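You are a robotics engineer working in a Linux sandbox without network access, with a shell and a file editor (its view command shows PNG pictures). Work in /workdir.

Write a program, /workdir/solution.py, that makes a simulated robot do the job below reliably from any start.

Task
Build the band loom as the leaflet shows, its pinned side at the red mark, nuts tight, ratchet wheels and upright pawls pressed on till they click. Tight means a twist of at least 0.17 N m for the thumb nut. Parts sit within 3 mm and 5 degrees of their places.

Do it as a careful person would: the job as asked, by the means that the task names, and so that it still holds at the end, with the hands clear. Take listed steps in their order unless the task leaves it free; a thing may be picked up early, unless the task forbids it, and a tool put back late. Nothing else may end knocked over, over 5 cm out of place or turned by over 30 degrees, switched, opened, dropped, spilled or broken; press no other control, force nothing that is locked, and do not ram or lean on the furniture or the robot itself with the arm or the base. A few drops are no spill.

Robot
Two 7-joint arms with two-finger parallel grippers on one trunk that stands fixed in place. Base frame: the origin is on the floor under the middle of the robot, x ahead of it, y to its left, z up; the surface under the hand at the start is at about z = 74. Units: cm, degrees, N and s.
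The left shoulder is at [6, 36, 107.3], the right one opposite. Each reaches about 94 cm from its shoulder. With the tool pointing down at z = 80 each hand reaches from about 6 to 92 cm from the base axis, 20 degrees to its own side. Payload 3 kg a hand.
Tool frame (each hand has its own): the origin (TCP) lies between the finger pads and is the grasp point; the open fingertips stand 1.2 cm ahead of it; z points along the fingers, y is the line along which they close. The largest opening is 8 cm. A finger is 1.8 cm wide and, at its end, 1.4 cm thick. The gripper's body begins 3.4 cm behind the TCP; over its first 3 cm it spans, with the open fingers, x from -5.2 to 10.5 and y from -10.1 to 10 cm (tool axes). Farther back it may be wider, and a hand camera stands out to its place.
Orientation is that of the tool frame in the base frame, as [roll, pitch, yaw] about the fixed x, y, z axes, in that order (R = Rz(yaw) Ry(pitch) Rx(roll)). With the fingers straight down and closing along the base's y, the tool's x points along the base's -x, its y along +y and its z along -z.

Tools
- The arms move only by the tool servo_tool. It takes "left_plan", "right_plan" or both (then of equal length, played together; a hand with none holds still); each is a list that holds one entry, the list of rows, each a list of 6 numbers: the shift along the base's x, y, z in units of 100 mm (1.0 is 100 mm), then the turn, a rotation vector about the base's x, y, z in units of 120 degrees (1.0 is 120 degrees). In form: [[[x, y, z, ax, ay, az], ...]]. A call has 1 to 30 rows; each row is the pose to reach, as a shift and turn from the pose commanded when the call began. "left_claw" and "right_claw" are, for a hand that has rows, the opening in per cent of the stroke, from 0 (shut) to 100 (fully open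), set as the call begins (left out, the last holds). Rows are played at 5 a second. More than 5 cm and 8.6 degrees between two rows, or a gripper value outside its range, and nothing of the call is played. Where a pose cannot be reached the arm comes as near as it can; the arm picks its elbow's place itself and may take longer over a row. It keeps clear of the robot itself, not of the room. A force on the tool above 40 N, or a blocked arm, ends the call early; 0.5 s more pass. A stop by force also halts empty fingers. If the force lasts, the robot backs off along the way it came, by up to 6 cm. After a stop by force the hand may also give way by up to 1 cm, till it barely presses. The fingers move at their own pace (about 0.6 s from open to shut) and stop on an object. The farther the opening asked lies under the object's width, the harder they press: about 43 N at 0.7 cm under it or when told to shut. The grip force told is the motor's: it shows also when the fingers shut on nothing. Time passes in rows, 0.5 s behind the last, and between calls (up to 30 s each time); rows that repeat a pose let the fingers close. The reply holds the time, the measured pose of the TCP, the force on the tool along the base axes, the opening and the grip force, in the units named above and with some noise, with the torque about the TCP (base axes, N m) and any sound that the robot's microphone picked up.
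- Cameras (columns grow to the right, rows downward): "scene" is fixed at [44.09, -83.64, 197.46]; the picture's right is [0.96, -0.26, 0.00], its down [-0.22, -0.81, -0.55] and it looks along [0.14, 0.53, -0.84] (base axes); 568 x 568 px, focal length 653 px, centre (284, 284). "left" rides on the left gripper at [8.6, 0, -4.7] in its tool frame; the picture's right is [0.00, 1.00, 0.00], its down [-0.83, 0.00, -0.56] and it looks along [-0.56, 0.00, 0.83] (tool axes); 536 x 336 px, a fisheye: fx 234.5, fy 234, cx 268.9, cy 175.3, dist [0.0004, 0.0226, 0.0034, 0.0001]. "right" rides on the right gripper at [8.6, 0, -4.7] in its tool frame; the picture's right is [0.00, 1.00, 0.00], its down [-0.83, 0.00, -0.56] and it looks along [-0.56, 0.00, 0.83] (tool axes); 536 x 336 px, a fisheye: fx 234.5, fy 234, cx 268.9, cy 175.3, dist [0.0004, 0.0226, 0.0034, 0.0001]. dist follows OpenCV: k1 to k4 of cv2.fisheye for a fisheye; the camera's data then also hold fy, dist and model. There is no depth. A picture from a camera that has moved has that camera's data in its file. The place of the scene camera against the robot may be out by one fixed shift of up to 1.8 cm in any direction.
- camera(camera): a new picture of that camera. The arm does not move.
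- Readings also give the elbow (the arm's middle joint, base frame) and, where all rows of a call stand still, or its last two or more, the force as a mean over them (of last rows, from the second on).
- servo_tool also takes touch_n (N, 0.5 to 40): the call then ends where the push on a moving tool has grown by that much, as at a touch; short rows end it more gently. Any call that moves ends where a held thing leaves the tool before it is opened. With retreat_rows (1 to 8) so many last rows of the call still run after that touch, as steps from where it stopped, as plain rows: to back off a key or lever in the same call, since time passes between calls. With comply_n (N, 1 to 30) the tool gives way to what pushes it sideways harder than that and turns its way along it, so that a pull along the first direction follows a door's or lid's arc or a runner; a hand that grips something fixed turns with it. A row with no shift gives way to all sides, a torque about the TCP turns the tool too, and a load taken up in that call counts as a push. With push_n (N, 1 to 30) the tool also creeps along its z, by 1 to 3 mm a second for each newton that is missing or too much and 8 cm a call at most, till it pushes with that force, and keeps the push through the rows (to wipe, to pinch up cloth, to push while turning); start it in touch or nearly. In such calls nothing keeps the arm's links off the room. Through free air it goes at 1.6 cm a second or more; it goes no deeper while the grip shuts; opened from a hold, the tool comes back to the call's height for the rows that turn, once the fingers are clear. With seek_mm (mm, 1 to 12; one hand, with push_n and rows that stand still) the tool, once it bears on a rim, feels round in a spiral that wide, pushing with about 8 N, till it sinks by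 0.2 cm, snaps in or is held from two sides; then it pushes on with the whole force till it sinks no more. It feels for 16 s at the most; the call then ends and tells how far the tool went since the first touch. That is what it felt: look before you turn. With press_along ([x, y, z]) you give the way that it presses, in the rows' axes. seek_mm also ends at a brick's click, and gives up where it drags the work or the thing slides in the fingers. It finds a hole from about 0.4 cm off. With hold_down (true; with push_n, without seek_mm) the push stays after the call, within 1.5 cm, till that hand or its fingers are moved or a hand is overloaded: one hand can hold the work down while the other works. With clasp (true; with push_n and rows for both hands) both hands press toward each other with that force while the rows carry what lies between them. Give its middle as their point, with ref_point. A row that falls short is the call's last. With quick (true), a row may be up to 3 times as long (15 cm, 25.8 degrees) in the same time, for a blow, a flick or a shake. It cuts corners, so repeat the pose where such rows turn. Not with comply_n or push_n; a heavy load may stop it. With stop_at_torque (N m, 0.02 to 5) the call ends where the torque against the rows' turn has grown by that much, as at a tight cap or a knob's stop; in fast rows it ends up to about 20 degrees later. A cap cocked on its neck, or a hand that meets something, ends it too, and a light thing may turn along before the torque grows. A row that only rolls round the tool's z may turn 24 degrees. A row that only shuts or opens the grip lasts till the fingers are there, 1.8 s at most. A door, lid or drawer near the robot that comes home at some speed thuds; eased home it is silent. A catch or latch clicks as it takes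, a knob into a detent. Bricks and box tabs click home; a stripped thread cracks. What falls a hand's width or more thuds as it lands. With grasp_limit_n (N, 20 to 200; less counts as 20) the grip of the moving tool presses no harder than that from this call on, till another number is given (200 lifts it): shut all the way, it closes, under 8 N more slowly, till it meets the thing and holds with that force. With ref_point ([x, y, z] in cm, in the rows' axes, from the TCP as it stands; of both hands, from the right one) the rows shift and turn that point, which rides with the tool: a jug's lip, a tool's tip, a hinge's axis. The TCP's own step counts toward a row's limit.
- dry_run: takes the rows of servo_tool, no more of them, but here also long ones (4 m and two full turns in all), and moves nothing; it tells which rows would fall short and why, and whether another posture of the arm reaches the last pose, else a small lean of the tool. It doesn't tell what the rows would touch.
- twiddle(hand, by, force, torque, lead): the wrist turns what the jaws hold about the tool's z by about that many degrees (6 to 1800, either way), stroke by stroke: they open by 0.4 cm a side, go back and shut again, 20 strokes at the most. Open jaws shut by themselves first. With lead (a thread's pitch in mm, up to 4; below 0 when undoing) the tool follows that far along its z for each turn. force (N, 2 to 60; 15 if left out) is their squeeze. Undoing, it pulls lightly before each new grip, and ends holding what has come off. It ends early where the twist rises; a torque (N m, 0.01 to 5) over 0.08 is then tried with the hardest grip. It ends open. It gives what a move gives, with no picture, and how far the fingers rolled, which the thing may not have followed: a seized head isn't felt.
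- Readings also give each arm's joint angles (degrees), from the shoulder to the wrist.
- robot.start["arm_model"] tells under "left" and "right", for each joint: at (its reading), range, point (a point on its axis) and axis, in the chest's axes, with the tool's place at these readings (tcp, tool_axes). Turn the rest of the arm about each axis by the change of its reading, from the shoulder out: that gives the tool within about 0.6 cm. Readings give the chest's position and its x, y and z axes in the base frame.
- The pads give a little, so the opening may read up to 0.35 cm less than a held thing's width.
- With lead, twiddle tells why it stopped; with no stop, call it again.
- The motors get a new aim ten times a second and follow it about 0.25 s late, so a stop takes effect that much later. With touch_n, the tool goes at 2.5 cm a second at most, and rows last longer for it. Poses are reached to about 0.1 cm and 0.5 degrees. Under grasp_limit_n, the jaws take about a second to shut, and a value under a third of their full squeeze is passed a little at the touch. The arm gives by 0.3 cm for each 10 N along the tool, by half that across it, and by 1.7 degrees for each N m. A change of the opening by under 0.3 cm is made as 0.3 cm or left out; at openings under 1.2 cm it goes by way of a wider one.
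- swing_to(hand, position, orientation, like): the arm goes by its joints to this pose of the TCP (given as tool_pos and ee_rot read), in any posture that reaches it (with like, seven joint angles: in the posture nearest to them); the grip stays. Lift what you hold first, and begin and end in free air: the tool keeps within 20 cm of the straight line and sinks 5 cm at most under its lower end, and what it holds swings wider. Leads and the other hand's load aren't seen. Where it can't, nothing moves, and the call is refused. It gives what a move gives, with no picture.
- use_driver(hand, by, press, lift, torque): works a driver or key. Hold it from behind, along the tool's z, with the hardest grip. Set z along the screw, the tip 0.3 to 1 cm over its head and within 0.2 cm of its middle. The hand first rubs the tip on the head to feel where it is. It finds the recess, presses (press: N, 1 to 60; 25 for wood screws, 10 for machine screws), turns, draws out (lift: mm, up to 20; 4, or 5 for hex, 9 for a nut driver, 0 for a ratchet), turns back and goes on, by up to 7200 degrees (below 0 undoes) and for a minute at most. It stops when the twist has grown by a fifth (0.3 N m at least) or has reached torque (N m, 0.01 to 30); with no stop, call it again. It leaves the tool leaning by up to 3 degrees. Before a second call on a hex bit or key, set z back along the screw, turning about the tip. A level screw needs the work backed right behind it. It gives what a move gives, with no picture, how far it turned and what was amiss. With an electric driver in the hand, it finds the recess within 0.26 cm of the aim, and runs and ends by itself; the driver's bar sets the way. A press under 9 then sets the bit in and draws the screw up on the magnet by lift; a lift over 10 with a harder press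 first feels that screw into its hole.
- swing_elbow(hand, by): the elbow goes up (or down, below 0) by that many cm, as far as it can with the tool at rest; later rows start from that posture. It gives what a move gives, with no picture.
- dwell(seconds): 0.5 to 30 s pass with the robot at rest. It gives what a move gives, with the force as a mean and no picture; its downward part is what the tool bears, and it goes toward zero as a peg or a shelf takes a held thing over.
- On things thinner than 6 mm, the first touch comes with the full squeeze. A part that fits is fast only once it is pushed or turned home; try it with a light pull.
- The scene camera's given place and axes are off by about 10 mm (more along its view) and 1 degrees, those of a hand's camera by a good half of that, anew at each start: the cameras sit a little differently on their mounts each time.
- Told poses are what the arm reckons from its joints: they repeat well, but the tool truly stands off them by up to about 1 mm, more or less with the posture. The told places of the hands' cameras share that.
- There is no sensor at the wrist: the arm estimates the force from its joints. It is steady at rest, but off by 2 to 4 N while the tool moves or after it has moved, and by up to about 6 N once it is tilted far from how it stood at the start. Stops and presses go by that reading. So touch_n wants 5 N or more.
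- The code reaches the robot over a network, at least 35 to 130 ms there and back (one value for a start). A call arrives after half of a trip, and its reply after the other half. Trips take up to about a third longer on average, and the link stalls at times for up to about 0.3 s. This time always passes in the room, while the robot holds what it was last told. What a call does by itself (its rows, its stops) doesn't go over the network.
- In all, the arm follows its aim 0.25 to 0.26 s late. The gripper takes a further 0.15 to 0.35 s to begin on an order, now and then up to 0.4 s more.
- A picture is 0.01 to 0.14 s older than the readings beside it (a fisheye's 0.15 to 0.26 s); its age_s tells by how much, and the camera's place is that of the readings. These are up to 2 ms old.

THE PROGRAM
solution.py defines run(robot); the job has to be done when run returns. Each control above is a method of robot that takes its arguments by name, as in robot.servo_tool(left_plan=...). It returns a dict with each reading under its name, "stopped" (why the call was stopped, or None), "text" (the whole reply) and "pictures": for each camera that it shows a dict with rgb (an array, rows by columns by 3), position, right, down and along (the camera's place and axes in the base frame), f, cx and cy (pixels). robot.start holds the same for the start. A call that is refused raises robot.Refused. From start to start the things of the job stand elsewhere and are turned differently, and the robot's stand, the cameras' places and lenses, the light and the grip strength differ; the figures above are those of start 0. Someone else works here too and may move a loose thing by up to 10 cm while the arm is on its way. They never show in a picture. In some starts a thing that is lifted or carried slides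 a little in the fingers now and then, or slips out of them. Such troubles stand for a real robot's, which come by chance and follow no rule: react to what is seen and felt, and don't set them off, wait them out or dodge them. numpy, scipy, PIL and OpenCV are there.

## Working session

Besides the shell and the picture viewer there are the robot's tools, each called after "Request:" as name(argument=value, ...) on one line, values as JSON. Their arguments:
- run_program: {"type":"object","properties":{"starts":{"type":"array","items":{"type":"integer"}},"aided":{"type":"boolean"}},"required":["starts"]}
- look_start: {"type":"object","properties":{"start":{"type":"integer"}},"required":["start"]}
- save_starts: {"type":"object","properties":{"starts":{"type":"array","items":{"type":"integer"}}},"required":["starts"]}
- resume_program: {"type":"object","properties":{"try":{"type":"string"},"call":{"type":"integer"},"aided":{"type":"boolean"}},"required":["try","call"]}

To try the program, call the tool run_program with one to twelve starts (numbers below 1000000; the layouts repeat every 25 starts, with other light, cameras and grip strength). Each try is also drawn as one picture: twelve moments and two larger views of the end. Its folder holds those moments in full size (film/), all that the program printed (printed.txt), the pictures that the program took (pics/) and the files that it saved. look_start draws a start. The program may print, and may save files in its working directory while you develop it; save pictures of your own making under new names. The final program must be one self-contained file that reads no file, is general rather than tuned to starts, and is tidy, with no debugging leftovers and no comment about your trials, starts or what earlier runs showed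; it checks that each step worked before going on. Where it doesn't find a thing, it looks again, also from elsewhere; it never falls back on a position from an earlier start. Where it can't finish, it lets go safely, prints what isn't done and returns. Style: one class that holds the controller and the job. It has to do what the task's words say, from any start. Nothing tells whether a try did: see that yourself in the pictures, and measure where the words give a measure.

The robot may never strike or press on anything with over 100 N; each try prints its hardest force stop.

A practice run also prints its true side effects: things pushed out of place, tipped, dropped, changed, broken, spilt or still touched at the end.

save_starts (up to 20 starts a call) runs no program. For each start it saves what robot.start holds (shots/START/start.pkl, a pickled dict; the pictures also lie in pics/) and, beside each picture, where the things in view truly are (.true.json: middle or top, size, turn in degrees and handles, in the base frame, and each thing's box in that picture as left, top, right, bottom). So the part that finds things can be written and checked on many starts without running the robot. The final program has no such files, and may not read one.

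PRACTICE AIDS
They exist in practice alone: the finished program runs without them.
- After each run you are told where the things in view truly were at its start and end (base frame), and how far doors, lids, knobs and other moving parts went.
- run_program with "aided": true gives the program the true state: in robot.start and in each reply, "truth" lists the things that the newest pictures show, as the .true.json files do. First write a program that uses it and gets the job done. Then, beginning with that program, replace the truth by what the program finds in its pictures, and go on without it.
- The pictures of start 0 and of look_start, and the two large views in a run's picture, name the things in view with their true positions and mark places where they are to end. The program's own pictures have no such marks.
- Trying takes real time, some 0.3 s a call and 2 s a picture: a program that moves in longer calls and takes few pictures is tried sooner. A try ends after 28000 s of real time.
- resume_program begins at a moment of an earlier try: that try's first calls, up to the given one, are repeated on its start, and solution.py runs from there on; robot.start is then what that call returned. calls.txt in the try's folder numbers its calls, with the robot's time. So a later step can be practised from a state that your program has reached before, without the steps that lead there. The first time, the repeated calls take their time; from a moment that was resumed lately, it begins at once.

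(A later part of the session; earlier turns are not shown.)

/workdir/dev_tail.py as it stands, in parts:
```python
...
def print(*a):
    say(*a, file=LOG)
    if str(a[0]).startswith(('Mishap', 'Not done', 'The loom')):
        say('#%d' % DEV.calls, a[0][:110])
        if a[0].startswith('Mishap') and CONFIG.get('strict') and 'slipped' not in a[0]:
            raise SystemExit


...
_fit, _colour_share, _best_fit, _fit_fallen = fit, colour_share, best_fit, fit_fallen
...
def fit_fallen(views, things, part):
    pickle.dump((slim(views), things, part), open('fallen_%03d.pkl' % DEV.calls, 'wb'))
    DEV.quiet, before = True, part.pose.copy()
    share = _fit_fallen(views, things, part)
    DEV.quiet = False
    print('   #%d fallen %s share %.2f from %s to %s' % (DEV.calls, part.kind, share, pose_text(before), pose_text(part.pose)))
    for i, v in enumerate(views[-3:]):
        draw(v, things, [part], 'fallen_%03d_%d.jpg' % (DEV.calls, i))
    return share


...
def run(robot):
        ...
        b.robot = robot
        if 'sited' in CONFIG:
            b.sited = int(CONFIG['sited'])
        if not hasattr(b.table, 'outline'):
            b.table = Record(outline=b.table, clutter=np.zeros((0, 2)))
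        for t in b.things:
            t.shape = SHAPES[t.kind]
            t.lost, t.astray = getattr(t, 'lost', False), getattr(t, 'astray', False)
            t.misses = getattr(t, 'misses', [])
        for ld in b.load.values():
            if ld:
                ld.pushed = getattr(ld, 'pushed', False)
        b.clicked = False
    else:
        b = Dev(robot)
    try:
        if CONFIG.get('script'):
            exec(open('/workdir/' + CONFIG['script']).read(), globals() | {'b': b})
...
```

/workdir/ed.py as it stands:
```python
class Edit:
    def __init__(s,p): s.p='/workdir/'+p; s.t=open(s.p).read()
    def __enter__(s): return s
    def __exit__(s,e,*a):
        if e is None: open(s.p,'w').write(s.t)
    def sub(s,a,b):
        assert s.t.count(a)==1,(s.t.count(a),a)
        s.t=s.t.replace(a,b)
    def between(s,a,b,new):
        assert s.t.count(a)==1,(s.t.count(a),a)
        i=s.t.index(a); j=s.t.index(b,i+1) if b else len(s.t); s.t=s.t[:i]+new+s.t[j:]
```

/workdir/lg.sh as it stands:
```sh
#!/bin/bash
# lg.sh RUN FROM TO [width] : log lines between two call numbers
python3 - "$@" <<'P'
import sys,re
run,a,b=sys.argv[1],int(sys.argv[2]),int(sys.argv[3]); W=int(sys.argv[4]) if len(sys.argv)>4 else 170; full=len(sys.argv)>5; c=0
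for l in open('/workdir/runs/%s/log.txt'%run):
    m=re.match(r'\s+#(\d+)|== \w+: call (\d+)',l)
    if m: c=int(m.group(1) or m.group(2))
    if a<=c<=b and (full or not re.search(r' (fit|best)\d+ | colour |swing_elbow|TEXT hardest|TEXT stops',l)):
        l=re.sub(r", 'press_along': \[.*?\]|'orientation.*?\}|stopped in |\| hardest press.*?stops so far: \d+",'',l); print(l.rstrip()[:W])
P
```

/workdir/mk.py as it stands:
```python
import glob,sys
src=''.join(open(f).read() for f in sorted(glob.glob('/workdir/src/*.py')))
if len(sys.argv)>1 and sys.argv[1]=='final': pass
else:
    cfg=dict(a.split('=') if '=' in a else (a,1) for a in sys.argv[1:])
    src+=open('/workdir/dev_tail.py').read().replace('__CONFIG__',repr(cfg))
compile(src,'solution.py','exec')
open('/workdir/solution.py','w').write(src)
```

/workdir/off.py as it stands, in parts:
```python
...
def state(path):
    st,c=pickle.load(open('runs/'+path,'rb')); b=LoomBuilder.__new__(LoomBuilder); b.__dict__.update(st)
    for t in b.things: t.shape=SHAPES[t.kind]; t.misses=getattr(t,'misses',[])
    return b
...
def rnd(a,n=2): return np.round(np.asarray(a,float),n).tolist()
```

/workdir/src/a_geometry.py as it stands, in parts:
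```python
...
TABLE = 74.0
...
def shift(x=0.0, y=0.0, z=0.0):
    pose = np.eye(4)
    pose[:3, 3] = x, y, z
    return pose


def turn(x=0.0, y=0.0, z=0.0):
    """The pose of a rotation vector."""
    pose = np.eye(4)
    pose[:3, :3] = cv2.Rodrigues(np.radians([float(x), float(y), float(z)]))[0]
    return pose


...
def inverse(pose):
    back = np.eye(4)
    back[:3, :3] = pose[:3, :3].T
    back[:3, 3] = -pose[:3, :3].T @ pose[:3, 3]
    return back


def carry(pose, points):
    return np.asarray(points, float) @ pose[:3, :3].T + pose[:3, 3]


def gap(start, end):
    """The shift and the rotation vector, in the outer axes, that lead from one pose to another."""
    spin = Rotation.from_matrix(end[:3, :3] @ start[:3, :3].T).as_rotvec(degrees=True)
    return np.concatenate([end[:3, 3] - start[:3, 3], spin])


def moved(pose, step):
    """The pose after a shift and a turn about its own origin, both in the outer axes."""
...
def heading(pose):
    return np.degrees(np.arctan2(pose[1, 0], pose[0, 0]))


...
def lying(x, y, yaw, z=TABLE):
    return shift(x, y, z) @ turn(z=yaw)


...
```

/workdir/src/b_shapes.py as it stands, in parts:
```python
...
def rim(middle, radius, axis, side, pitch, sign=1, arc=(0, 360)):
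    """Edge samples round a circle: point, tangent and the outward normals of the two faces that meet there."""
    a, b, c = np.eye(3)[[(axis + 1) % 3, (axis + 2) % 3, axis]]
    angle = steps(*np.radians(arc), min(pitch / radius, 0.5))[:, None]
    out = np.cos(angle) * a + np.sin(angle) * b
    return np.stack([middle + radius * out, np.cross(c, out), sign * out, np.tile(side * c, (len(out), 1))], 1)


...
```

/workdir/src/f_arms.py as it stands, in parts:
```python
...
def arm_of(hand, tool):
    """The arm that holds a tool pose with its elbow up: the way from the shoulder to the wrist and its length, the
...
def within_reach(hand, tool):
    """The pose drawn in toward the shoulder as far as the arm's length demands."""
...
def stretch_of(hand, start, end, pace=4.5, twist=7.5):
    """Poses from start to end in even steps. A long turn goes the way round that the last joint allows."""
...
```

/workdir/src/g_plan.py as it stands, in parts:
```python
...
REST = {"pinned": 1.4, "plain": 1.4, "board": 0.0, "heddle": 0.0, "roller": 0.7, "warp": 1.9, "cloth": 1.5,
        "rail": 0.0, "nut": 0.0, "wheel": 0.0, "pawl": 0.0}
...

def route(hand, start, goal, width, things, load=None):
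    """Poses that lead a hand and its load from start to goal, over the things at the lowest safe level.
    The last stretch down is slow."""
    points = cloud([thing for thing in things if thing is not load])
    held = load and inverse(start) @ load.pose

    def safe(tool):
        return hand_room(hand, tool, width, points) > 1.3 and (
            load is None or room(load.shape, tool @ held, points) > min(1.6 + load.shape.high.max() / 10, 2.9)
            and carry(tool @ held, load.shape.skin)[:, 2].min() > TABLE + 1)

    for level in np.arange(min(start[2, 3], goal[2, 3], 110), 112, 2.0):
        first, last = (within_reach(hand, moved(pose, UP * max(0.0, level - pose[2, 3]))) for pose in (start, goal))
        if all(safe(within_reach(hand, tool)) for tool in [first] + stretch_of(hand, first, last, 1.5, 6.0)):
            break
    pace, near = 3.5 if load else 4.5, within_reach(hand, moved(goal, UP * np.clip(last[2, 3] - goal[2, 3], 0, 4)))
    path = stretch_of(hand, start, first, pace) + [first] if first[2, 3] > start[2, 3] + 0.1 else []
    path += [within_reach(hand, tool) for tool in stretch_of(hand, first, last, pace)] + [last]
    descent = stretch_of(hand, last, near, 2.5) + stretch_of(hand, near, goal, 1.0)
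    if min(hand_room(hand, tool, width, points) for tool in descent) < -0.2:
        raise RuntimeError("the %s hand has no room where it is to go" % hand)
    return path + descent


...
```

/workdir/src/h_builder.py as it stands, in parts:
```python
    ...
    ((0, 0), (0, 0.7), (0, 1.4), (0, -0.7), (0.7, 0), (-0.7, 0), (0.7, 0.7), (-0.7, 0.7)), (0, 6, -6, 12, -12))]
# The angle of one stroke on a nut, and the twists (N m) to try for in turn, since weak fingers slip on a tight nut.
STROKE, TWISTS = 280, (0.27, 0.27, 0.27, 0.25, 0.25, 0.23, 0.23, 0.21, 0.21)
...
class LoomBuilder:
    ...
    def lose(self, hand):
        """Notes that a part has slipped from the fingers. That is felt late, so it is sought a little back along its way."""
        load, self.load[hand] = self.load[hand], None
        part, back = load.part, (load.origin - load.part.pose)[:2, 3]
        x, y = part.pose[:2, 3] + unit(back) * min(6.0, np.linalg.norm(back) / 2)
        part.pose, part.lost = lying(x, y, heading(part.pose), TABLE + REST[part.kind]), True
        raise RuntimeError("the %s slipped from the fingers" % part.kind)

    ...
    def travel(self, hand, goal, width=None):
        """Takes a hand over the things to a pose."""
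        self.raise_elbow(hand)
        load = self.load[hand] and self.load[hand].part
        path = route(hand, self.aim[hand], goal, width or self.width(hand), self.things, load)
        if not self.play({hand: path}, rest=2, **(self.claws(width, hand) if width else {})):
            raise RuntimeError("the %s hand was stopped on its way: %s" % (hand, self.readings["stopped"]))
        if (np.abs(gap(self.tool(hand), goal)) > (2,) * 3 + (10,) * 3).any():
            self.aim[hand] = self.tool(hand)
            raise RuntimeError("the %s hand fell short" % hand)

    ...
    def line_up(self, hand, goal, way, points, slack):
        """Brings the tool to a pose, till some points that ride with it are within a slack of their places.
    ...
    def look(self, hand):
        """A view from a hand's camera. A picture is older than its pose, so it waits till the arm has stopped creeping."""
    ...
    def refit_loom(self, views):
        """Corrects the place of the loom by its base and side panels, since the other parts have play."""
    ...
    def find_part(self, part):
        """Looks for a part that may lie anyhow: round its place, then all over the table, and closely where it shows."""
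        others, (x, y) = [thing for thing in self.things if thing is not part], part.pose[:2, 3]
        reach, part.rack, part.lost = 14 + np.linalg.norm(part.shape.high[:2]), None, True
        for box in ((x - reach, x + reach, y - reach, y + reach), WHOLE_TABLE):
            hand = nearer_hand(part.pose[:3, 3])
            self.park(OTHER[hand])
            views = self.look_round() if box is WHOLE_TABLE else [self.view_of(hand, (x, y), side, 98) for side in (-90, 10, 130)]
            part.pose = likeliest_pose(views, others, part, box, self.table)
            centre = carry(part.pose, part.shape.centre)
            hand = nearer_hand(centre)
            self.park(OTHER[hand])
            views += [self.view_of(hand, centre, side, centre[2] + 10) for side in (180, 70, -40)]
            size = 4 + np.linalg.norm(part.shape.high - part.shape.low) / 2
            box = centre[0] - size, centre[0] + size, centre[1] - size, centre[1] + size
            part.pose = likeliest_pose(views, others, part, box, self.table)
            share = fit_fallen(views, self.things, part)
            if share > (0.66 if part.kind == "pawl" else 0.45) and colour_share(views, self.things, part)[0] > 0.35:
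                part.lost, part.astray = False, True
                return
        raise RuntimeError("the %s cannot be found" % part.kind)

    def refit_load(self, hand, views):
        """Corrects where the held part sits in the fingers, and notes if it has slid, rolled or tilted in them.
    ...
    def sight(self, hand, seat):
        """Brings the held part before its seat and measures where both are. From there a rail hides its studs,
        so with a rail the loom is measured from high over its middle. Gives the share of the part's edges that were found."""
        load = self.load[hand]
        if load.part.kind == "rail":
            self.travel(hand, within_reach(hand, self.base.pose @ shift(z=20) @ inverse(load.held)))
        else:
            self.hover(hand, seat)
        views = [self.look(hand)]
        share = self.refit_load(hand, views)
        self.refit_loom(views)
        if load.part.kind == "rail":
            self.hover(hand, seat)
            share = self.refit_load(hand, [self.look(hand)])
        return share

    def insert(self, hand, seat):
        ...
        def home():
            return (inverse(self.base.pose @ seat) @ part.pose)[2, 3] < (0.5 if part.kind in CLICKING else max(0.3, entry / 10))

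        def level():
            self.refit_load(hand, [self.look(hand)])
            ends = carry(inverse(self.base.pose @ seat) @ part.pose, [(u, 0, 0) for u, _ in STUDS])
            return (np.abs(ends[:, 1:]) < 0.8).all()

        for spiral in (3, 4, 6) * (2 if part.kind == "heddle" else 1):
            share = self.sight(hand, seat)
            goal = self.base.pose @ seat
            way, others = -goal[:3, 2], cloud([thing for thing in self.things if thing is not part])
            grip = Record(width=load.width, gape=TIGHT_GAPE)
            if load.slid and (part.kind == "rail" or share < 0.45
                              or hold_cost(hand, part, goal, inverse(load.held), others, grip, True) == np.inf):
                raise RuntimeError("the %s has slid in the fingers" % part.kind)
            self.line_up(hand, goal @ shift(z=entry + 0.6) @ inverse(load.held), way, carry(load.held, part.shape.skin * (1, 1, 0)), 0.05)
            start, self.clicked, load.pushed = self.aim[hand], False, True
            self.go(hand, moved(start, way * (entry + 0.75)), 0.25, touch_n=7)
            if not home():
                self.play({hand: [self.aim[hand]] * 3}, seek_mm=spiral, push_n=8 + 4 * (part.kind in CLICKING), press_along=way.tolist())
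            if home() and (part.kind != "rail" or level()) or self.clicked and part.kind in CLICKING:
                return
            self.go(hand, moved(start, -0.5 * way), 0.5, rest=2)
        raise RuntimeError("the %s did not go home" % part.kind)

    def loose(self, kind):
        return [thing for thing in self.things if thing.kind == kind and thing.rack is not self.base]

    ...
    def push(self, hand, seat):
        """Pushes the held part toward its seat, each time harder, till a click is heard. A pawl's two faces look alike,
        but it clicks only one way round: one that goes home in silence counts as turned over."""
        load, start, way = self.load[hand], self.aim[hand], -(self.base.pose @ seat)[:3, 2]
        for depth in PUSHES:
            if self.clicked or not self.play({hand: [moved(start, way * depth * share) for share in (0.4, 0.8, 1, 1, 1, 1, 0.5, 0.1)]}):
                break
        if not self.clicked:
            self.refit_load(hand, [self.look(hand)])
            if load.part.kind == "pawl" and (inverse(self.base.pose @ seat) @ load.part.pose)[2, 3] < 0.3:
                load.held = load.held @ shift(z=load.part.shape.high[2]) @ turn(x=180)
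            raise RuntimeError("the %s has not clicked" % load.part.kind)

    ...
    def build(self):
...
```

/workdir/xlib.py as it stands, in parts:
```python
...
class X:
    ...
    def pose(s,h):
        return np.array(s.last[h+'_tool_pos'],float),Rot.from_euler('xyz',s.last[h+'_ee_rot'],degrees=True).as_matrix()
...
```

```bash
cd /workdir && python3 - <<'E'
import glob,re
for f in sorted(glob.glob('runs/04[0-2]*/log.txt')+glob.glob('runs/038*/log.txt')+glob.glob('runs/050*/log.txt')):
    T=open(f).read()
    for seg in T.split('== ')[1:]:
        if 'step set in heddle' in seg and ('seated' in seg or 'did not go' in seg):
            n=seg.count('went since')
            pick=re.findall(r'pick heddle (\w+) at .*? z(\[.*?\]) w([\d.]+)',seg)[-1]
            q=re.findall(r'closed True.* q(\[.*?\])',seg)[-1]
            held=re.findall(r'held heddle (\[.*?\]).*?(?:share ([\d.]+))?$',seg,re.M)
            off=re.findall(r'seated heddle off (\[.*?\])',seg)
            print(f[5:17],n,pick[0][0],pick[1].replace(' ',''),eval(q)[-1],'held',held[0][0].replace(' ',''),held[0][1],'off',off and off[0].replace(' ',''))
E
```

```text
038_start100 0 l [-0.0,0.0,-1.0] -2 held [0.01,0.0,-0.07,0.02,-0.01,0.11]  off [0.04,0.03,-0.07,0.0,-0.08,-0.19]
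038_start101 0 l [0.0,0.0,-1.0] -25 held [-0.19,-0.0,1.15,0.03,1.31,-0.07]  off [-0.06,-0.04,0.14,-0.22,0.17,0.38]
038_start103 0 l [0.0,0.0,-1.0] -4 held [0.12,0.03,-0.02,-0.03,0.29,0.07]  off [-0.05,-0.0,-0.05,-0.03,-0.01,0.07]
038_start105 0 l [-0.0,0.0,-1.0] 19 held [-0.08,0.01,-0.02,0.06,-0.12,0.08]  off [0.06,0.05,0.02,-0.02,-0.08,-0.01]
038_start106 0 l [0.0,-0.0,-1.0] -16 held [0.05,0.02,-0.06,-0.01,0.19,0.05]  off [-0.0,-0.01,-0.09,0.15,0.22,0.27]
038_start107 0 l [0.0,-0.0,-1.0] 1 held [-0.03,0.04,-0.09,0.07,-0.13,-0.04]  off [-0.03,0.06,-0.04,0.16,0.04,0.31]
038_start116 3 l [-0.0,0.0,-1.0] 8 held [0.24,0.02,-0.49,0.08,0.03,0.37]  off []
038_start116 0 r [-0.26,0.0,-0.97] 14 held [-0.01,0.03,0.06,-0.01,0.01,-0.07]  off [-0.03,-0.0,0.06,-0.14,0.19,-0.13]
038_start117 0 l [-0.0,0.0,-1.0] 32 held [0.01,0.02,-0.09,0.01,0.06,-0.09]  off [0.02,-0.01,0.02,-0.15,0.11,0.11]
038_start118 0 l [0.14,0.03,-0.99] 3 held [0.08,-0.01,-0.05,0.05,0.58,-0.01]  off [0.07,-0.06,-0.02,0.03,-0.19,-0.15]
038_start119 0 l [-0.0,0.0,-1.0] 9 held [-0.01,0.02,-0.03,-0.0,0.03,-0.0]  off [-0.01,0.05,-0.02,0.05,0.01,-0.01]
038_start120 0 l [0.0,-0.0,-1.0] -14 held [-0.04,0.02,-0.1,0.01,-0.07,-0.09]  off [0.08,0.06,0.01,0.12,-0.33,0.06]
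038_start121 0 l [-0.0,-0.0,-1.0] 28 held [0.08,0.02,-0.04,0.04,0.08,-0.21]  off [-0.01,-0.01,-0.16,-0.15,0.29,0.16]
040_start202 3 l [0.0,0.0,-1.0] -10 held [0.1,0.01,-0.05,0.01,0.27,-0.15] 0.90 off [0.05,0.01,0.5,0.05,-0.05,0.07]
040_start204 0 l [0.0,0.0,-1.0] 12 held [-0.06,0.03,-0.05,-0.0,0.1,0.03] 0.98 off [-0.07,-0.01,-0.02,-0.1,0.33,0.07]
040_start208 0 l [0.0,0.0,-1.0] -21 held [0.1,0.02,-0.01,0.02,0.42,-0.03] 0.96 off [0.01,-0.08,-0.08,-0.29,0.33,-0.14]
040_start209 2 l [-0.0,0.0,-1.0] -23 held [0.11,0.02,-0.03,-0.0,0.33,-0.02] 0.97 off [0.03,-0.01,0.21,-0.26,-0.06,-0.28]
040_start210 1 l [0.0,-0.0,-1.0] 5 held [0.17,0.06,-0.08,0.02,0.29,-0.18] 0.93 off [0.04,0.03,0.24,0.06,-0.11,0.07]
040_start212 0 l [-0.0,-0.0,-1.0] 23 held [0.07,-0.03,0.01,0.0,0.33,0.05] 0.88 off [-0.02,-0.09,-0.11,-0.15,0.19,-0.12]
040_start213 2 l [-0.0,0.0,-1.0] 7 held [0.19,0.0,-0.04,0.0,0.49,0.01] 0.96 off [0.06,0.1,0.28,0.15,-0.11,-0.01]
040_start214 0 l [0.0,-0.0,-1.0] 4 held [0.05,0.0,-0.12,0.03,-0.07,0.04] 0.90 off [-0.06,0.01,0.03,-0.13,0.33,0.18]
040_start215 3 l [-0.0,0.0,-1.0] 17 held [0.12,0.02,-0.11,-0.02,0.35,-0.22] 0.90 off [0.08,0.02,0.32,0.01,-0.27,0.19]
040_start223 0 l [0.0,0.0,-1.0] 3 held [-0.08,0.02,-0.07,0.01,0.05,0.07] 0.98 off [0.02,0.05,0.01,-0.0,0.16,-0.19]
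040_start224 0 l [0.0,0.0,-1.0] -1 held [0.09,0.02,-0.04,0.04,0.15,-0.04] 0.98 off [0.0,-0.07,-0.06,-0.09,-0.14,-0.21]
042_start300 2 l [0.0,-0.0,-1.0] 6 held [0.11,-0.0,-0.06,0.08,0.29,-0.06] 0.96 off [0.02,-0.02,0.24,0.07,-0.19,-0.2]
042_start301 0 l [0.0,0.0,-1.0] -16 held [0.07,0.01,-0.1,-0.02,0.39,0.08] 0.94 off [-0.01,-0.0,-0.03,-0.0,0.06,-0.17]
042_start303 0 l [0.0,-0.0,-1.0] -1 held [-0.04,0.02,-0.02,0.03,0.07,-0.04] 1.00 off [0.05,0.03,-0.05,0.04,-0.04,-0.15]
042_start307 0 l [0.0,0.0,-1.0] 7 held [-0.04,0.03,-0.11,0.01,0.03,0.02] 0.99 off [0.01,-0.01,-0.01,-0.06,0.17,-0.13]
042_start309 0 l [0.0,0.0,-1.0] -26 held [-0.02,0.03,-0.16,0.0,0.1,-0.05] 0.98 off [0.06,0.0,0.04,-0.08,-0.21,-0.22]
042_start311 0 l [0.0,0.0,-1.0] -20 held [0.06,0.03,-0.1,0.06,0.1,-0.12] 0.97 off [-0.02,0.02,-0.02,-0.06,0.25,0.12]
042_start314 0 l [0.0,0.0,-1.0] 4 held [-0.04,0.0,-0.18,0.02,-0.01,-0.06] 0.92 off [-0.01,0.04,0.06,0.09,-0.02,0.11]
042_start316 0 l [-0.0,-0.0,-1.0] 16 held [0.07,-0.01,-0.05,0.02,0.29,0.31] 0.89 off [0.02,-0.0,-0.1,-0.07,-0.01,0.1]
042_start318 0 l [0.14,0.03,-0.99] 1 held [0.01,0.01,-0.15,-0.01,-0.0,0.0] 0.85 off [0.08,0.1,0.01,0.13,-0.23,0.3]
042_start320 0 l [0.0,0.0,-1.0] -21 held [-0.04,-0.0,-0.06,-0.02,-0.08,0.08] 0.99 off [0.02,0.03,-0.05,-0.06,0.1,-0.07]
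042_start322 0 l [0.0,0.0,-1.0] -30 held [0.08,-0.01,-0.05,-0.01,-0.14,-0.03] 0.86 off [-0.02,0.04,-0.03,0.09,-0.03,0.15]
050_start402 0 l [0.0,0.0,-1.0] -10 held [-0.08,0.03,-0.08,0.02,-0.01,-0.09] 0.98 off [-0.02,0.09,0.01,0.11,-0.05,-0.13]
050_start404 6 l [0.0,0.0,-1.0] 16 held [0.21,0.02,-0.1,-0.01,0.28,-0.08] 0.80 off []
050_start404 0 r [-0.23,-0.0,-0.97] 14 held [-0.09,0.03,0.01,-0.01,-0.1,0.05] 0.96 off [0.06,-0.0,0.0,0.09,-0.19,0.08]
050_start406 0 l [0.0,-0.0,-1.0] -17 held [0.02,0.03,-0.09,0.01,0.04,-0.14] 1.00 off [-0.02,0.03,-0.01,0.18,0.08,0.21]
050_start408 0 l [0.0,0.0,-1.0] -17 held [0.14,0.04,-0.08,0.04,0.13,-0.14] 0.97 off [0.02,-0.06,0.0,-0.15,0.01,0.03]
050_start410 0 l [-0.0,-0.0,-1.0] 11 held [0.01,0.01,-0.17,0.04,0.16,-0.09] 0.96 off [-0.01,0.04,-0.02,-0.01,0.0,-0.01]
050_start412 0 l [-0.0,-0.0,-1.0] 18 held [-0.05,-0.02,-0.04,0.04,-0.07,0.03] 0.90 off [-0.01,-0.0,-0.07,0.07,0.15,-0.27]
050_start413 2 l [0.0,-0.05,-1.0] 0 held [0.12,0.01,0.0,0.05,0.26,0.2] 0.93 off [0.05,-0.01,0.25,-0.04,-0.06,-0.17]
050_start415 0 l [0.0,0.0,-1.0] 17 held [-0.09,0.01,-0.08,0.02,-0.01,-0.07] 0.98 off [0.03,-0.0,-0.07,-0.04,0.05,-0.03]
050_start417 0 l [-0.0,-0.0,-1.0] 36 held [0.02,0.03,-0.08,0.05,-0.03,-0.1] 0.96 off [0.03,-0.01,-0.04,-0.0,0.12,0.06]
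050_start419 0 l [-0.0,0.0,-1.0] 13 held [0.01,0.01,-0.07,0.02,-0.12,0.05] 0.89 off [-0.03,0.01,-0.11,-0.04,0.17,0.11]
050_start421 0 l [0.0,0.0,-1.0] 27 held [0.07,-0.0,-0.09,0.07,0.44,0.04] 0.96 off [-0.04,-0.05,-0.11,-0.05,0.06,-0.25]
050_start423 0 l [0.0,-0.0,-1.0] 4 held [-0.05,0.0,-0.06,0.03,-0.07,0.07] 0.98 off [0.02,-0.0,-0.01,-0.09,-0.1,-0.06]
```

```bash
cd /workdir && cat mont.py off.py; ls runs/050_start404/pics | sed -n 1,400p | grep png | awk -F_ '$1>=20 && $1<=60' | tr '\n' ' '; grep -n camera runs/050_start404/calls.txt | sed -n 25,45p; sed -n 1,140p src/b_shapes.py | grep -n -i -B1 -A6 "heddle\|def panel"
```

```text
"""python3 mont.py RUN from to [cols] [x0,y0,x1,y1] [scale]"""
from wd import *
run,a,z=sys.argv[1],int(sys.argv[2]),int(sys.argv[3]); cols=int(sys.argv[4]) if len(sys.argv)>4 else 3
box=eval(sys.argv[5]) if len(sys.argv)>5 else (0,0,536,336); k=float(sys.argv[6]) if len(sys.argv)>6 else 1
m=pics(run); ims=[]
for c in m:
    if a<=c<=z:
        im=cv2.imread('runs/'+m[c]+'.png')[box[1]:box[3],box[0]:box[2]]
        im=cv2.resize(np.clip(im*(125/max(60,im.mean())),0,255).astype(np.uint8),None,fx=k,fy=k,interpolation=cv2.INTER_CUBIC); cv2.putText(im,'%d %s'%(c,m[c].split('_')[-1]),(4,16),0,.55,(0,255,255),1); ims.append(im)
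ims+=[ims[0]*0]*(-len(ims)%cols)
cv2.imwrite('v/t.png',np.vstack([np.hstack(ims[i:i+cols]) for i in range(0,len(ims),cols)]))
"""Offline: a view from a saved picture, with the state of a checkpoint."""
import dev,pickle,json,sys
G=dev.lib('abcdefgh'); globals().update(G)
from PIL import Image
def state(path):
    st,c=pickle.load(open('runs/'+path,'rb')); b=LoomBuilder.__new__(LoomBuilder); b.__dict__.update(st)
    for t in b.things: t.shape=SHAPES[t.kind]; t.misses=getattr(t,'misses',[])
    return b
def view_from(b,path,width=None):
    hand='left' if 'left' in path else 'right'
    p=json.load(open('runs/'+path+'.json')); rgb=np.array(Image.open('runs/'+path+'.png').convert('RGB'))
    tool=b.camera_pose(p)@inverse(b.told[hand])
    return Record(rgb=rgb,image=rgb.astype(np.float32),gain=edge_gain(rgb.astype(np.float32)),dist=np.array(p['dist']),focus=np.array([p['f'],p['fy']]),centre=np.array([p['cx'],p['cy']]),tool=tool,mount=b.mount[hand],
                  shades=[Record(shape=finger_shade(round(width or b.width(hand),1)),pose=tool)])
def draw(view,things,which,name=None,box=None,k=4):
    im=cv2.resize(np.ascontiguousarray(view.rgb[:,:,::-1]),None,fx=k,fy=k,interpolation=cv2.INTER_CUBIC)
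    for w in which:
        t=trace(view,things,w,w.pose)
        if t is not None:
            f,c=nearest_edge(t.change,np.zeros(len(t.weight)),2.0)
            for p,ff,cc in zip(t.pixels,f,c):
                cv2.circle(im,tuple(np.rint(((p+.5)*k-.5)*16).astype(int)),16,(0,255,0) if abs(ff)<.8 and cc>.3 else (255,0,255),-1,cv2.LINE_AA,4)
    if box: im=im[box[1]*k:box[3]*k,box[0]*k:box[2]*k]
    if name: cv2.imwrite(name,im)
    return im
def rnd(a,n=2): return np.round(np.asarray(a,float),n).tolist()
020_right.png 024_left.png 026_right.png 033_left.png 036_left.png 048_left.png 057_left.png 060_left.png 116:116 231.3 s camera
125:125 248.0 s camera
136:136 270.4 s camera
139:139 274.6 s camera
148:148 290.5 s camera
155:155 305.0 s camera
159:159 313.9 s camera
169:169 331.4 s camera
178:178 348.2 s camera
181:181 352.5 s camera
189:189 367.0 s camera
197:197 383.1 s camera
201:201 391.9 s camera
209:209 406.8 s camera
218:218 434.9 s camera
227:227 463.0 s camera
236:236 491.3 s camera
245:245 519.0 s camera
254:254 547.0 s camera
263:263 580.3 s camera
275:275 601.2 s camera
137-
138:def panel_shape(pinned):
139-    grooves = [around(-BOARD_U, 0.45), around(0, 0.35), around(BOARD_U, 0.45)]
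140-    notches = {around(s * u, half): depth for s in (-1, 1) for u, half, depth in ((BEAM_U, 0.65, 1.3), (ROLLER_U, 0.5, 0.95))}
```

```bash
cd /workdir && ./lg.sh 050_start404 264 280 260 full; sed -n 266,274p runs/050_start404/calls.txt; python3 - <<'E'
from off import *
for c in ('rec268','rec272'):
    b=state('050_start404/ck_%s.pkl'%c)
    print(b.readings['left_tool_pos'],b.readings['left_ee_rot'],b.readings['left_joint angles'],rnd(b.aim['left'][:3,3]),rnd(arm_of('left',b.aim['left']).length),rnd(arm_of('left',b.aim['left']).spin))
    print(b.readings['text'][-400:])
E
grep -n "def likeliest_pose" -B32 -A42 src/e_find.py
```

```text
   #265 servo_tool {'touch_n': 6} stop=row 7 (left hand): the force on the tool changed by as much l p[71.83, -5.89, 87.91] F[0.7, 0.1, 1.4] w0.59
Mishap: row 1 steps farther than a row can; nothing moved.
== rec268: call 268 t=587 cpu=58
Mishap: the left hand fell short.
== rec272: call 272 t=594 cpu=58
   FIND PART heddle [72.0, -6.0, 74.0] rpy [0.0, 0.0, 180.0]
266 585.6 s servo_tool
267 586.6 s servo_tool
268 587.8 s servo_tool
269 588.8 s servo_tool
270 590.0 s servo_tool
271 594.1 s servo_tool
272 596.1 s servo_tool
273 600.1 s servo_tool
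274 601.2 s dwell
[71.63, -6.19, 89.28] [-179.8, -12.5, 89.8] [34.1, 72.0, 4.3, 28.1, -14.1, 87.6, -53.0] [71.98, -7.1, 92.28] 73.17 -53.4
ot: [179.8, -0.3, -179.9]
right_force: [0.1, 0.3, 2.0]
right_wrist_torque: [-0.08, 0.03, -0.04]
right_width: 1.9
right_grasp_force: 0.0
right_joint angles: [17.9, -21.1, -31.1, 141.0, -12.4, 58.2, -4.9]
right_elbow: [2.8, -41.5, 139.31]
left joints allow a turn about the tool's z of: [160.0, -180.0]
chest position: [0.0, -0.01, 107.3]
chest axes: [[1.0, 0.0, 0.0], [0.0, 1.0, 0.0], [0.0, 0.0, 1.0]]
[47.41, 48.73, 99.08] [179.6, 1.4, -179.8] [2.0, -14.7, -19.2, 147.2, -6.6, 45.4, -11.9] [47.41, 48.73, 99.08] 36.14 -16.92
e: [1.4, 0.5, 1.0]
right_mean force: [1.41, 0.24, 0.88]
right_wrist_torque: [-0.12, 0.25, 0.07]
right_width: 1.9
right_grasp_force: 0.1
right_joint angles: [17.9, -21.1, -31.1, 141.0, -12.4, 58.2, -4.9]
right_elbow: [2.8, -41.5, 139.31]
left joints allow a turn about the tool's z of: [230.0, -140.0]
chest position: [0.0, -0.01, 107.3]
chest axes: [[1.0, 0.0, 0.0], [0.0, 1.0, 0.0], [0.0, 0.0, 1.0]]
109-        merit = sum(cv2.filter2D(plan, -1, cv2.warpAffine(weights, twist, patch.shape[:2]), borderType=cv2.BORDER_CONSTANT)
110-                    for layer in layers for plan, weights in layer) / len(layers)
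111-        if merit.max() > best[0]:
112-            best = (float(merit.max()), lying(*grid.reshape(-1, 3)[merit.argmax(), :2], yaw, level))
113-    return best
114-
115-
116-def inner_points(shape):
117-    """Points just under a shape's skin, and the colour of each."""
118-    owner = depth_in(shape, shape.skin).argmin(1)
119-    return shape.skin + np.clip(shape.middle[owner] - shape.skin, -0.2, 0.2), shape.stuff[owner]
120-
121-
122-def solids_of(thing, stuff):
123-    """The thing without its solids of other colours."""
124-    shape, keep = thing.shape, thing.shape.stuff == stuff
125-    return Record(pose=thing.pose, shape=Record(middle=shape.middle[keep], half=shape.half[keep], axis=shape.axis[keep],
126-                                                low=shape.low, high=shape.high))
127-
128-
129-def evidence(views, others, stuff, box, cell):
130-    """How strongly the views speak for something new of one colour at each point of a grid over the table."""
131-    grid = np.stack([level_grid(box, height, cell) for height in TABLE + np.arange(cell / 2, 18, cell)])
132-    total = 0.0
133-    for view in views:
134-        new = cv2.erode(unexplained(view, [solids_of(thing, stuff) for thing in others if stuff in thing.shape.stuff]), np.ones((3, 3)))
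135-        support = tints(view)[stuff] - 0.35
136-        image = np.maximum(support, 0) * new + 1.5 * np.minimum(support, 0) * unexplained(view, others)
137-        total = total + np.stack([sample(image, project(view, layer), cv2.BORDER_CONSTANT) for layer in grid])
138-    return total / len(views), grid
139-
140-
141:def likeliest_pose(views, others, part, box, table):
142-    """The pose, in any attitude, in which a part's main colour shows best within a box and over the table."""
143-    chance, stuff, cell = np.random.default_rng(len(views)), LOOKS[part.kind][1], 0.3 if box[3] - box[2] < 70 else 0.45
144-    merit, grid = evidence(views, others, stuff, box, cell)
145-    over_table = cv2.fillConvexPoly(np.zeros(merit.shape[1:], np.uint8), np.int32((table.outline - grid[0, 0, 0, :2]) / cell), 1)
146-    merit = np.where(cv2.dilate(over_table, np.ones((15, 15))), merit, np.minimum(merit, 0))
147-    odds = np.maximum(merit - 0.3 * merit.max(), 0).ravel().astype(float) ** 2 + 1e-12
148-    spots = grid.reshape(-1, 3)[chance.choice(len(odds), 12000, p=odds / odds.sum())]
149-    merit = np.pad(merit, 1, constant_values=-0.5)
150-    points, stuffs = inner_points(part.shape)
151-    points = chance.permutation(points[stuffs == stuff])[:120] - part.shape.centre
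152-    levers = np.sqrt((points ** 2).sum(1).mean() - (points ** 2).mean(0))
153-    level = Rotation.from_euler("z", chance.uniform(0, 7, (len(spots), 1))) * Rotation.create_group("O")[chance.integers(24, size=len(spots))]
154-    turns = Rotation.concatenate([level[::2], Rotation.random(len(spots) // 2, 0)])
155-    places = spots - turns.apply(points[chance.integers(len(points), size=len(spots))])
156-    for scale in np.geomspace(0.15 * levers.max() + 0.5, 0.06, 16):
157-        cells = np.rint((points @ turns.inv().as_matrix() + places[:, None] - grid[0, 0, 0]) / cell + 1).astype(int)
158-        x, y, z = np.clip(cells, 0, np.array(merit.shape[::-1]) - 1).T
159-        best = np.argsort(-merit[z, y, x].mean(0))[:int(8 + 80 * scale)]
160-        parents = np.concatenate([best, chance.choice(best, 3000)])
161-        noise = scale * chance.normal(size=(len(parents), 6)) * chance.random((len(parents), 1))
162-        noise[:len(best)] = 0
163-        turns, places = turns[parents] * Rotation.from_rotvec(noise[:, 3:] / levers), places[parents] + noise[:, :3]
164-    return shift(*places[0]) @ turn(*turns[0].as_rotvec(degrees=True)) @ shift(*-part.shape.centre)
165-
166-
167-def attitudes(part):
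168-    """Poses in which a part fills about the space that it fills now, each with whether it lies flat on the table."""
169-    shape, found = part.shape, []
170-    space = cKDTree(carry(part.pose, shape.skin))
171-    for quarter, flat in product(Rotation.create_group("O").as_rotvec(degrees=True), (True, False)):
172-        pose = part.pose @ shift(*shape.centre) @ turn(*quarter)
173-        if flat:
174-            axis = np.abs(pose[2, :3]).argmax()
175-            tilt = Rotation.align_vectors([UP], [pose[:3, axis] * np.sign(pose[2, axis])])[0]
176-            pose = moved(pose, np.append(np.zeros(3), tilt.as_rotvec(degrees=True)))
177-        pose = pose @ shift(*-shape.centre)
178-        pose = moved(pose, UP * flat * (TABLE - carry(pose, shape.skin)[:, 2].min()))
179-        if space.query(carry(pose, shape.skin))[0].mean() < 0.75:
180-            found.append((pose, flat))
181-    return found
182-
183-
```

```bash
cd /workdir && sed -n 183,215p src/e_find.py; grep -n "def new_thing" -A6 src/*.py; ./lg.sh 046_start314 860 1100 170 | grep -v "swing_to\|lined" | head -40
```

```text
def fit_fallen(views, things, part):
    """Fits a part that may lie in any attitude near its pose. Where in doubt, it lies flat and upright.
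    Gives the share of its edges that were found."""
    tries = []
    for part.pose, flat in attitudes(part):
        group = [Record(shape=NO_SHAPE, pose=shift(*carry(part.pose, part.shape.centre))), part]
        found = fit(views, things, [group], *((FLAT, ROUGH) if flat else (ADRIFT, ADRIFT_ROUGH)))[0]
        merit = found.share + 0.5 * colour_share(views, things, part)[0] + 0.08 * flat + 0.05 * part.pose[2, 2]
        tries.append((merit, found.share, part.pose))
    _, share, part.pose = max(tries, key=lambda entry: entry[0])
    if part.kind in ROLLING:
        part.pose = part.pose @ turn(y=np.degrees(np.arctan2(part.pose[2, 0], part.pose[2, 2])))
    return share


def colour_share(views, things, thing):
    """How much of what the views should show of a thing has the thing's colours, and how many samples tell."""
    shape, inner, found = thing.shape, inner_points(thing.shape)[0], []
    for view in views:
        camera, points = eye(view)[:3, 3], carry(thing.pose, inner)
        pixels = project(view, points)
        keep = in_picture(view, pixels) & ~hidden(points, camera, view.shades + [t for t in things if t is not thing])
        start = carry(inverse(thing.pose), camera)
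        stuffs = shape.stuff[ray_hits(shape, start, inner - start).argmin(1)]
        for stuff in set(stuffs[keep]) & set(TINTS):
            found += list(sample(tints(view)[stuff], pixels[None, keep & (stuffs == stuff)])[0])
    return float(np.sum(found) / max(len(found), 1)), len(found)


def pins_seen(views, things, panel):
    """How much brass shows where a panel would have its pins."""
    points = carry(panel.pose, [(u, v, PIN_W - SLAB) for u in (-PIN_U, PIN_U) for v in (-1.2, -1.45, -1.7)])
src/e_find.py:237:def new_thing(kind, pose, rack=None):
src/e_find.py-238-    """A thing of the job. Its rack is what it stands in and moves with; the base is the rack of seated parts.
src/e_find.py-239-    It is lost from a fall till it is found, and astray till it is taken up again. Its misses are the failed tries to take it."""
src/e_find.py-240-    return Record(kind=kind, shape=SHAPES[kind], pose=pose, rack=rack, lost=False, astray=False, misses=[])
src/e_find.py-241-
src/e_find.py-242-
src/e_find.py-243-def put_at(group, pose):
== rec869: call 869 t=1747 cpu=2
   FIND PART pawl [61.91, 28.1, 74.0] rpy [0.0, 0.0, 143.4]
   #888 fallen pawl share 0.94 from [69.46, 28.6, 75.4] rpy [149.1, -1.6, 82.6] to [70.03, 28.64, 74.1] rpy [0.0, 0.0, 89.3]
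   FIND AGAIN base
   found base moved [0.1, 0.0, 0.1, -0.0, 0.1, 0.1]
== 28: call 893 t=1801 cpu=12
   step press on pawl
   pick pawl left at [70.0, 28.1, 75.6] z[-0.0, -0.0, -1.0] w1.8 cost 0.7 -> [54.0, -9.1, 80.5]
   #901 closed True w1.69 grip 41 off [0.05, 0.02, -0.01] q[4, 44, 2, 102, -2, 33, -81]
   #912 closed True w1.43 grip 41 off [0.01, -0.03, -0.05] q[14, 32, 11, 106, -9, 42, -58]
   #914 held pawl [-0.04, 0.01, 0.03, 0.0, 0.03, -0.3] share 0.92
   #922 held pawl [0.09, 0.04, -0.36, -0.01, -0.37, 0.06] share 0.94
Mishap: the pawl has not clicked.
== rec922: call 922 t=1862 cpu=36
Mishap: there is no place to leave the pawl.
== rec929: call 929 t=1904 cpu=38
Mishap: there is no place to leave the pawl.
== rec929: call 929 t=1904 cpu=39
Mishap: there is no place to leave the pawl.
== rec929: call 929 t=1904 cpu=40
Mishap: there is no place to leave the pawl.
== rec929: call 929 t=1904 cpu=41
Mishap: there is no place to leave the pawl.
Mishap: there is no place to leave the pawl.
Mishap: there is no place to leave the pawl.
Not done: press on pawl.
== end: call 929 t=1904 cpu=45
```

```bash
cd /workdir && cp -r src old/src_0103h && cat > e6.py <<'E'
from ed import Edit
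with Edit('src/e_find.py') as e:
    e.sub('''def fit_fallen(views, things, part):
    """Fits a part that may lie in any attitude near its pose. Where in doubt, it lies flat and upright.
    Gives the share of its edges that were found."""''','''def fit_fallen(views, things, part, way_up):
    """Fits a part that may lie in any attitude near its pose. Where in doubt, it lies flat, and upright (way up 1)
    or on its head (-1). Gives the share of its edges that were found."""''')
    e.sub("0.05 * part.pose[2, 2]\n","0.05 * way_up * part.pose[2, 2]\n")
    e.sub("lost=False, astray=False, misses=[])","fallen=False, lost=False, astray=False, misses=[])")
with Edit('src/g_plan.py') as e:
    e.sub('''def route(hand, start, goal, width, things, load=None):
    """Poses that lead a hand and its load from start to goal, over the things at the lowest safe level.
    The last stretch down is slow."""''','''def route(hand, start, goal, width, things, table, load):
    """Poses that lead a hand and its load from start to goal, over the things at the lowest safe level.
    Where there is room, a load rises on a slant away from the table's edge. The last stretch down is slow."""''')
    e.sub('''    pace, near = 3.5 if load else 4.5,''','''    if load and start[2, 3] < TABLE + 6 < first[2, 3] - 2:
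        for inward in np.arange(10 - cv2.pointPolygonTest(table.outline, tuple(start[:2, 3]), True), 1, -2):
            over = within_reach(hand, shift(x=inward) @ first)
            if all(safe(within_reach(hand, tool)) for tool in stretch_of(hand, start, over, 1.5) + stretch_of(hand, over, last, 1.5, 6.0)):
                first = over
                break
    pace, near = 3.5 if load else 4.5,''')
    e.sub("if first[2, 3] > start[2, 3] + 0.1 else []","if np.linalg.norm(gap(start, first)) > 0.1 else []")
with Edit('src/h_builder.py') as e:
    e.sub("self.things, load)\n","self.things, self.table, load)\n")
    e.sub("part.pose, part.lost = lying(x, y, heading(part.pose), TABLE + REST[part.kind]), True","part.pose, part.fallen, part.lost = lying(x, y, heading(part.pose), TABLE + REST[part.kind]), True, True")
    e.sub('''        reach, part.rack, part.lost = 14 + np.linalg.norm(part.shape.high[:2]), None, True
''','''        reach, way_up = 14 + np.linalg.norm(part.shape.high[:2]), -1 if part.pose[2, 2] < -0.5 else 1
        part.rack, part.lost = None, True
''')
    e.sub("fit_fallen(views, self.things, part)","fit_fallen(views, self.things, part, way_up)")
    e.sub('''but it clicks only one way round: one that goes home in silence counts as turned over."""''','''but it clicks only one way round: one that has had a fall and goes home in silence counts as turned over."""''')
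    e.sub('''if load.part.kind == "pawl" and (inverse''','''if load.part.kind == "pawl" and load.part.fallen and (inverse''')
    e.sub('''so with a rail the loom is measured from high over its middle. Gives the share of the part's edges that were found."""
        load = self.load[hand]
''','''so with a rail the loom is measured from high over its middle. The heddle is seen only edge on, so that view
        counts no more than the one in which it was taken. Gives the share of the part's edges that were found."""
        load = self.load[hand]
''')
    e.sub('''        views = [self.look(hand)]
        share = self.refit_load(hand, views)
        self.refit_loom(views)
''','''        views, before = [self.look(hand)], load.held
        share = self.refit_load(hand, views)
        self.refit_loom(views)
        if load.part.kind == "heddle" and not (load.slid or load.pushed) and abs(gap(before, load.held)[0]) < 0.35:
            load.held = moved(before, gap(before, load.held) / 2)
''')
    e.sub('''        for spiral in (3, 4, 6) * (2 if part.kind == "heddle" else 1):
''','''        for aside, spiral in HEDDLE_FEELS if part.kind == "heddle" else FEELS:
''')
    e.sub('''            self.line_up(hand, goal @ shift(z=entry + 0.6) @ inverse(load.held), way, carry(load.held, part.shape.skin * (1, 1, 0)), 0.05)
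''','''            before = goal @ shift(z=entry + 0.6) @ inverse(load.held) @ shift(x=aside)
            self.line_up(hand, before, way, carry(load.held, part.shape.skin * (1, 1, 0)), 0.05)
''')
    e.sub("            if not home():\n","            if spiral and not home():\n")
    e.sub('''# The angle of one stroke on a nut''','''# The tries at a seat: how far aside along the pads the hand aims, and how wide (mm) it feels round on a rim.
# The long heddle rather swings in the fingers than slides on a rim, so it is first tried to either side.
FEELS = ((0, 3), (0, 4), (0, 6))
HEDDLE_FEELS = ((0, 0), (0.18, 0), (-0.1, 0), (0.33, 3), (0.1, 4), (-0.2, 6))
# The angle of one stroke on a nut''')
with Edit('dev_tail.py') as e:
    e.sub("def fit_fallen(views, things, part):","def fit_fallen(views, things, part, up):")
    e.sub("_fit_fallen(views, things, part)\n","_fit_fallen(views, things, part, up)\n")
    e.sub("            t.misses = getattr(t, 'misses', [])\n","            t.misses, t.fallen = getattr(t, 'misses', []), getattr(t, 'fallen', False)\n")
E
python3 e6.py && grep -n "route(" src/*.py && python3 mk.py from=050_start404/ck_04.pkl until=05 && grep -n "^== 04\|^== 27\|^== 15" runs/050_start404/log.txt runs/050_start402/log.txt
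```

```text
src/g_plan.py:357:def route(hand, start, goal, width, things, table, load):
src/h_builder.py:135:        path = route(hand, self.aim[hand], goal, width or self.width(hand), self.things, self.table, load)
runs/050_start404/log.txt:104:== 04: call 197 t=383 cpu=52
runs/050_start404/log.txt:160:== 04: call 297 t=637 cpu=61
runs/050_start404/log.txt:337:== 15: call 634 t=1249 cpu=99
runs/050_start404/log.txt:499:== 27: call 969 t=1959 cpu=126
runs/050_start402/log.txt:116:== 04: call 243 t=461 cpu=60
runs/050_start402/log.txt:289:== 15: call 554 t=1040 cpu=92
runs/050_start402/log.txt:465:== 27: call 945 t=1883 cpu=137
```

```bash
cd /workdir && grep -n "^== 03" runs/050_start404/log.txt; python3 mk.py from=050_start404/ck_03.pkl until=05; grep -n "def gap" -A6 src/a_geometry.py; grep -n "def moved" -A6 src/a_geometry.py
```

```text
78:== 03: call 155 t=305 cpu=49
53:def gap(start, end):
54-    """The shift and the rotation vector, in the outer axes, that lead from one pose to another."""
55-    spin = Rotation.from_matrix(end[:3, :3] @ start[:3, :3].T).as_rotvec(degrees=True)
56-    return np.concatenate([end[:3, 3] - start[:3, 3], spin])
57-
58-
59-def moved(pose, step):
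59:def moved(pose, step):
60-    """The pose after a shift and a turn about its own origin, both in the outer axes."""
61-    out = pose.copy()
62-    out[:3, 3] += step[:3]
63-    if len(step) > 3:
64-        out[:3, :3] = turn(*step[3:])[:3, :3] @ pose[:3, :3]
65-    return out
```

Request:
resume_program(try="050_start404", call=155)

```text
start 404: the program ran to its end; ended at 426 s after 64 calls; force stops 0; side effects: none; picture: runs/051_start404/film.png
truly, at the start (base frame, cm): loom base middle [72.5, -10.0, 80.5], turned -90.0 degrees; pinned side panel middle [69.1, 11.2, 79.3], turned -5.0 degrees; plain side panel middle [69.6, 17.7, 79.3], turned 175.0 degrees; end board middle [67.4, 38.7, 76.9], turned -84.0 degrees; end board middle [67.9, 34.0, 76.9], turned -84.0 degrees; rigid heddle middle [68.5, 29.1, 82.2], turned -84.0 degrees; warp beam middle [68.4, -32.5, 76.9], turned -90.0 degrees; guide roller middle [69.0, -44.5, 76.9], turned -90.0 degrees; top rail middle [56.2, -9.7, 74.6], turned -88.0 degrees; cloth beam middle [68.4, -38.5, 76.9], turned -90.0 degrees; guide roller middle [69.0, -49.5, 76.9], turned -90.0 degrees; top rail middle [61.6, -10.0, 74.6], turned -90.0 degrees; ratchet wheel middle [87.3, -24.4, 75.1], turned -65.0 degrees; pawl middle [56.8, 25.1, 74.6], turned -88.0 degrees; ratchet wheel middle [83.9, -36.6, 75.1], turned 101.0 degrees; pawl middle [58.8, 36.2, 74.6], turned 178.0 degrees
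truly, at the end (base frame, cm): loom base middle [59.9, -11.0, 80.5], turned -90.0 degrees; pinned side panel middle [54.6, -10.9, 79.5], turned -90.0 degrees; plain side panel middle [64.7, -10.9, 79.5], turned 90.0 degrees; end board middle [59.9, -23.1, 78.5], turned 90.0 degrees; end board middle [59.9, 1.2, 78.5], turned 90.0 degrees; rigid heddle middle [60.0, -10.9, 83.8], turned -90.0 degrees; warp beam middle [68.4, -32.5, 76.9], turned -90.0 degrees; guide roller middle [69.0, -44.5, 76.9], turned -90.0 degrees; top rail middle [71.9, 59.9, 74.6], turned 0.0 degrees; cloth beam middle [68.4, -38.5, 76.9], turned -90.0 degrees; guide roller middle [69.0, -49.5, 76.9], turned -90.0 degrees; top rail middle [75.0, 54.0, 74.6], turned 0.0 degrees; ratchet wheel middle [87.3, -24.4, 75.1], turned -65.0 degrees; pawl middle [56.8, 25.1, 74.6], turned -88.0 degrees; ratchet wheel middle [83.9, -36.6, 75.1], turned 101.0 degrees; pawl middle [58.8, 36.2, 74.6], turned 178.0 degrees
```

```bash
cd /workdir && ./lg.sh 051_start404 197 230 150; cat > s10.py <<'E'
p = b.loose('pawl')[0]
p.pose = p.pose @ shift(z=p.shape.high[2]) @ turn(x=180)
p.astray = p.fallen = True
b.build()
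E
python3 mk.py from=050_start402/ck_27.pkl until=28 script=s10.py
```

```text
   #197 sits board True
== 04: call 197 t=383 cpu=3
   step set in heddle
   pick heddle left at [68.6, 28.9, 88.7] z[-0.0, 0.0, -1.0] w0.6 cost 0.6 -> [59.9, -10.9, 76.0]
   #203 lined up in 1: miss [-0.07, 0.01, 0.03, 0.2, -0.19, 0.1] aim [0.0, 0.0, 0.0]
   #205 closed True w0.59 grip 42 off [0.06, -0.01, 0.02] q[3, 27, 3, 108, -5, 44, 16]
   #209 held heddle [0.18, 0.0, -0.1, -0.01, 0.13, -0.02] share 0.79
   #213 lined up in 4: miss [0.02, 0.0, -0.01, 0.06, 0.17, 0.13] aim [-0.03, 0.01, 0.02]
   seated heddle off [-0.03, 0.03, -0.11, 0.17, -0.06, -0.13]
   #219 sits heddle True
== 05: call 219 t=426 cpu=5
```

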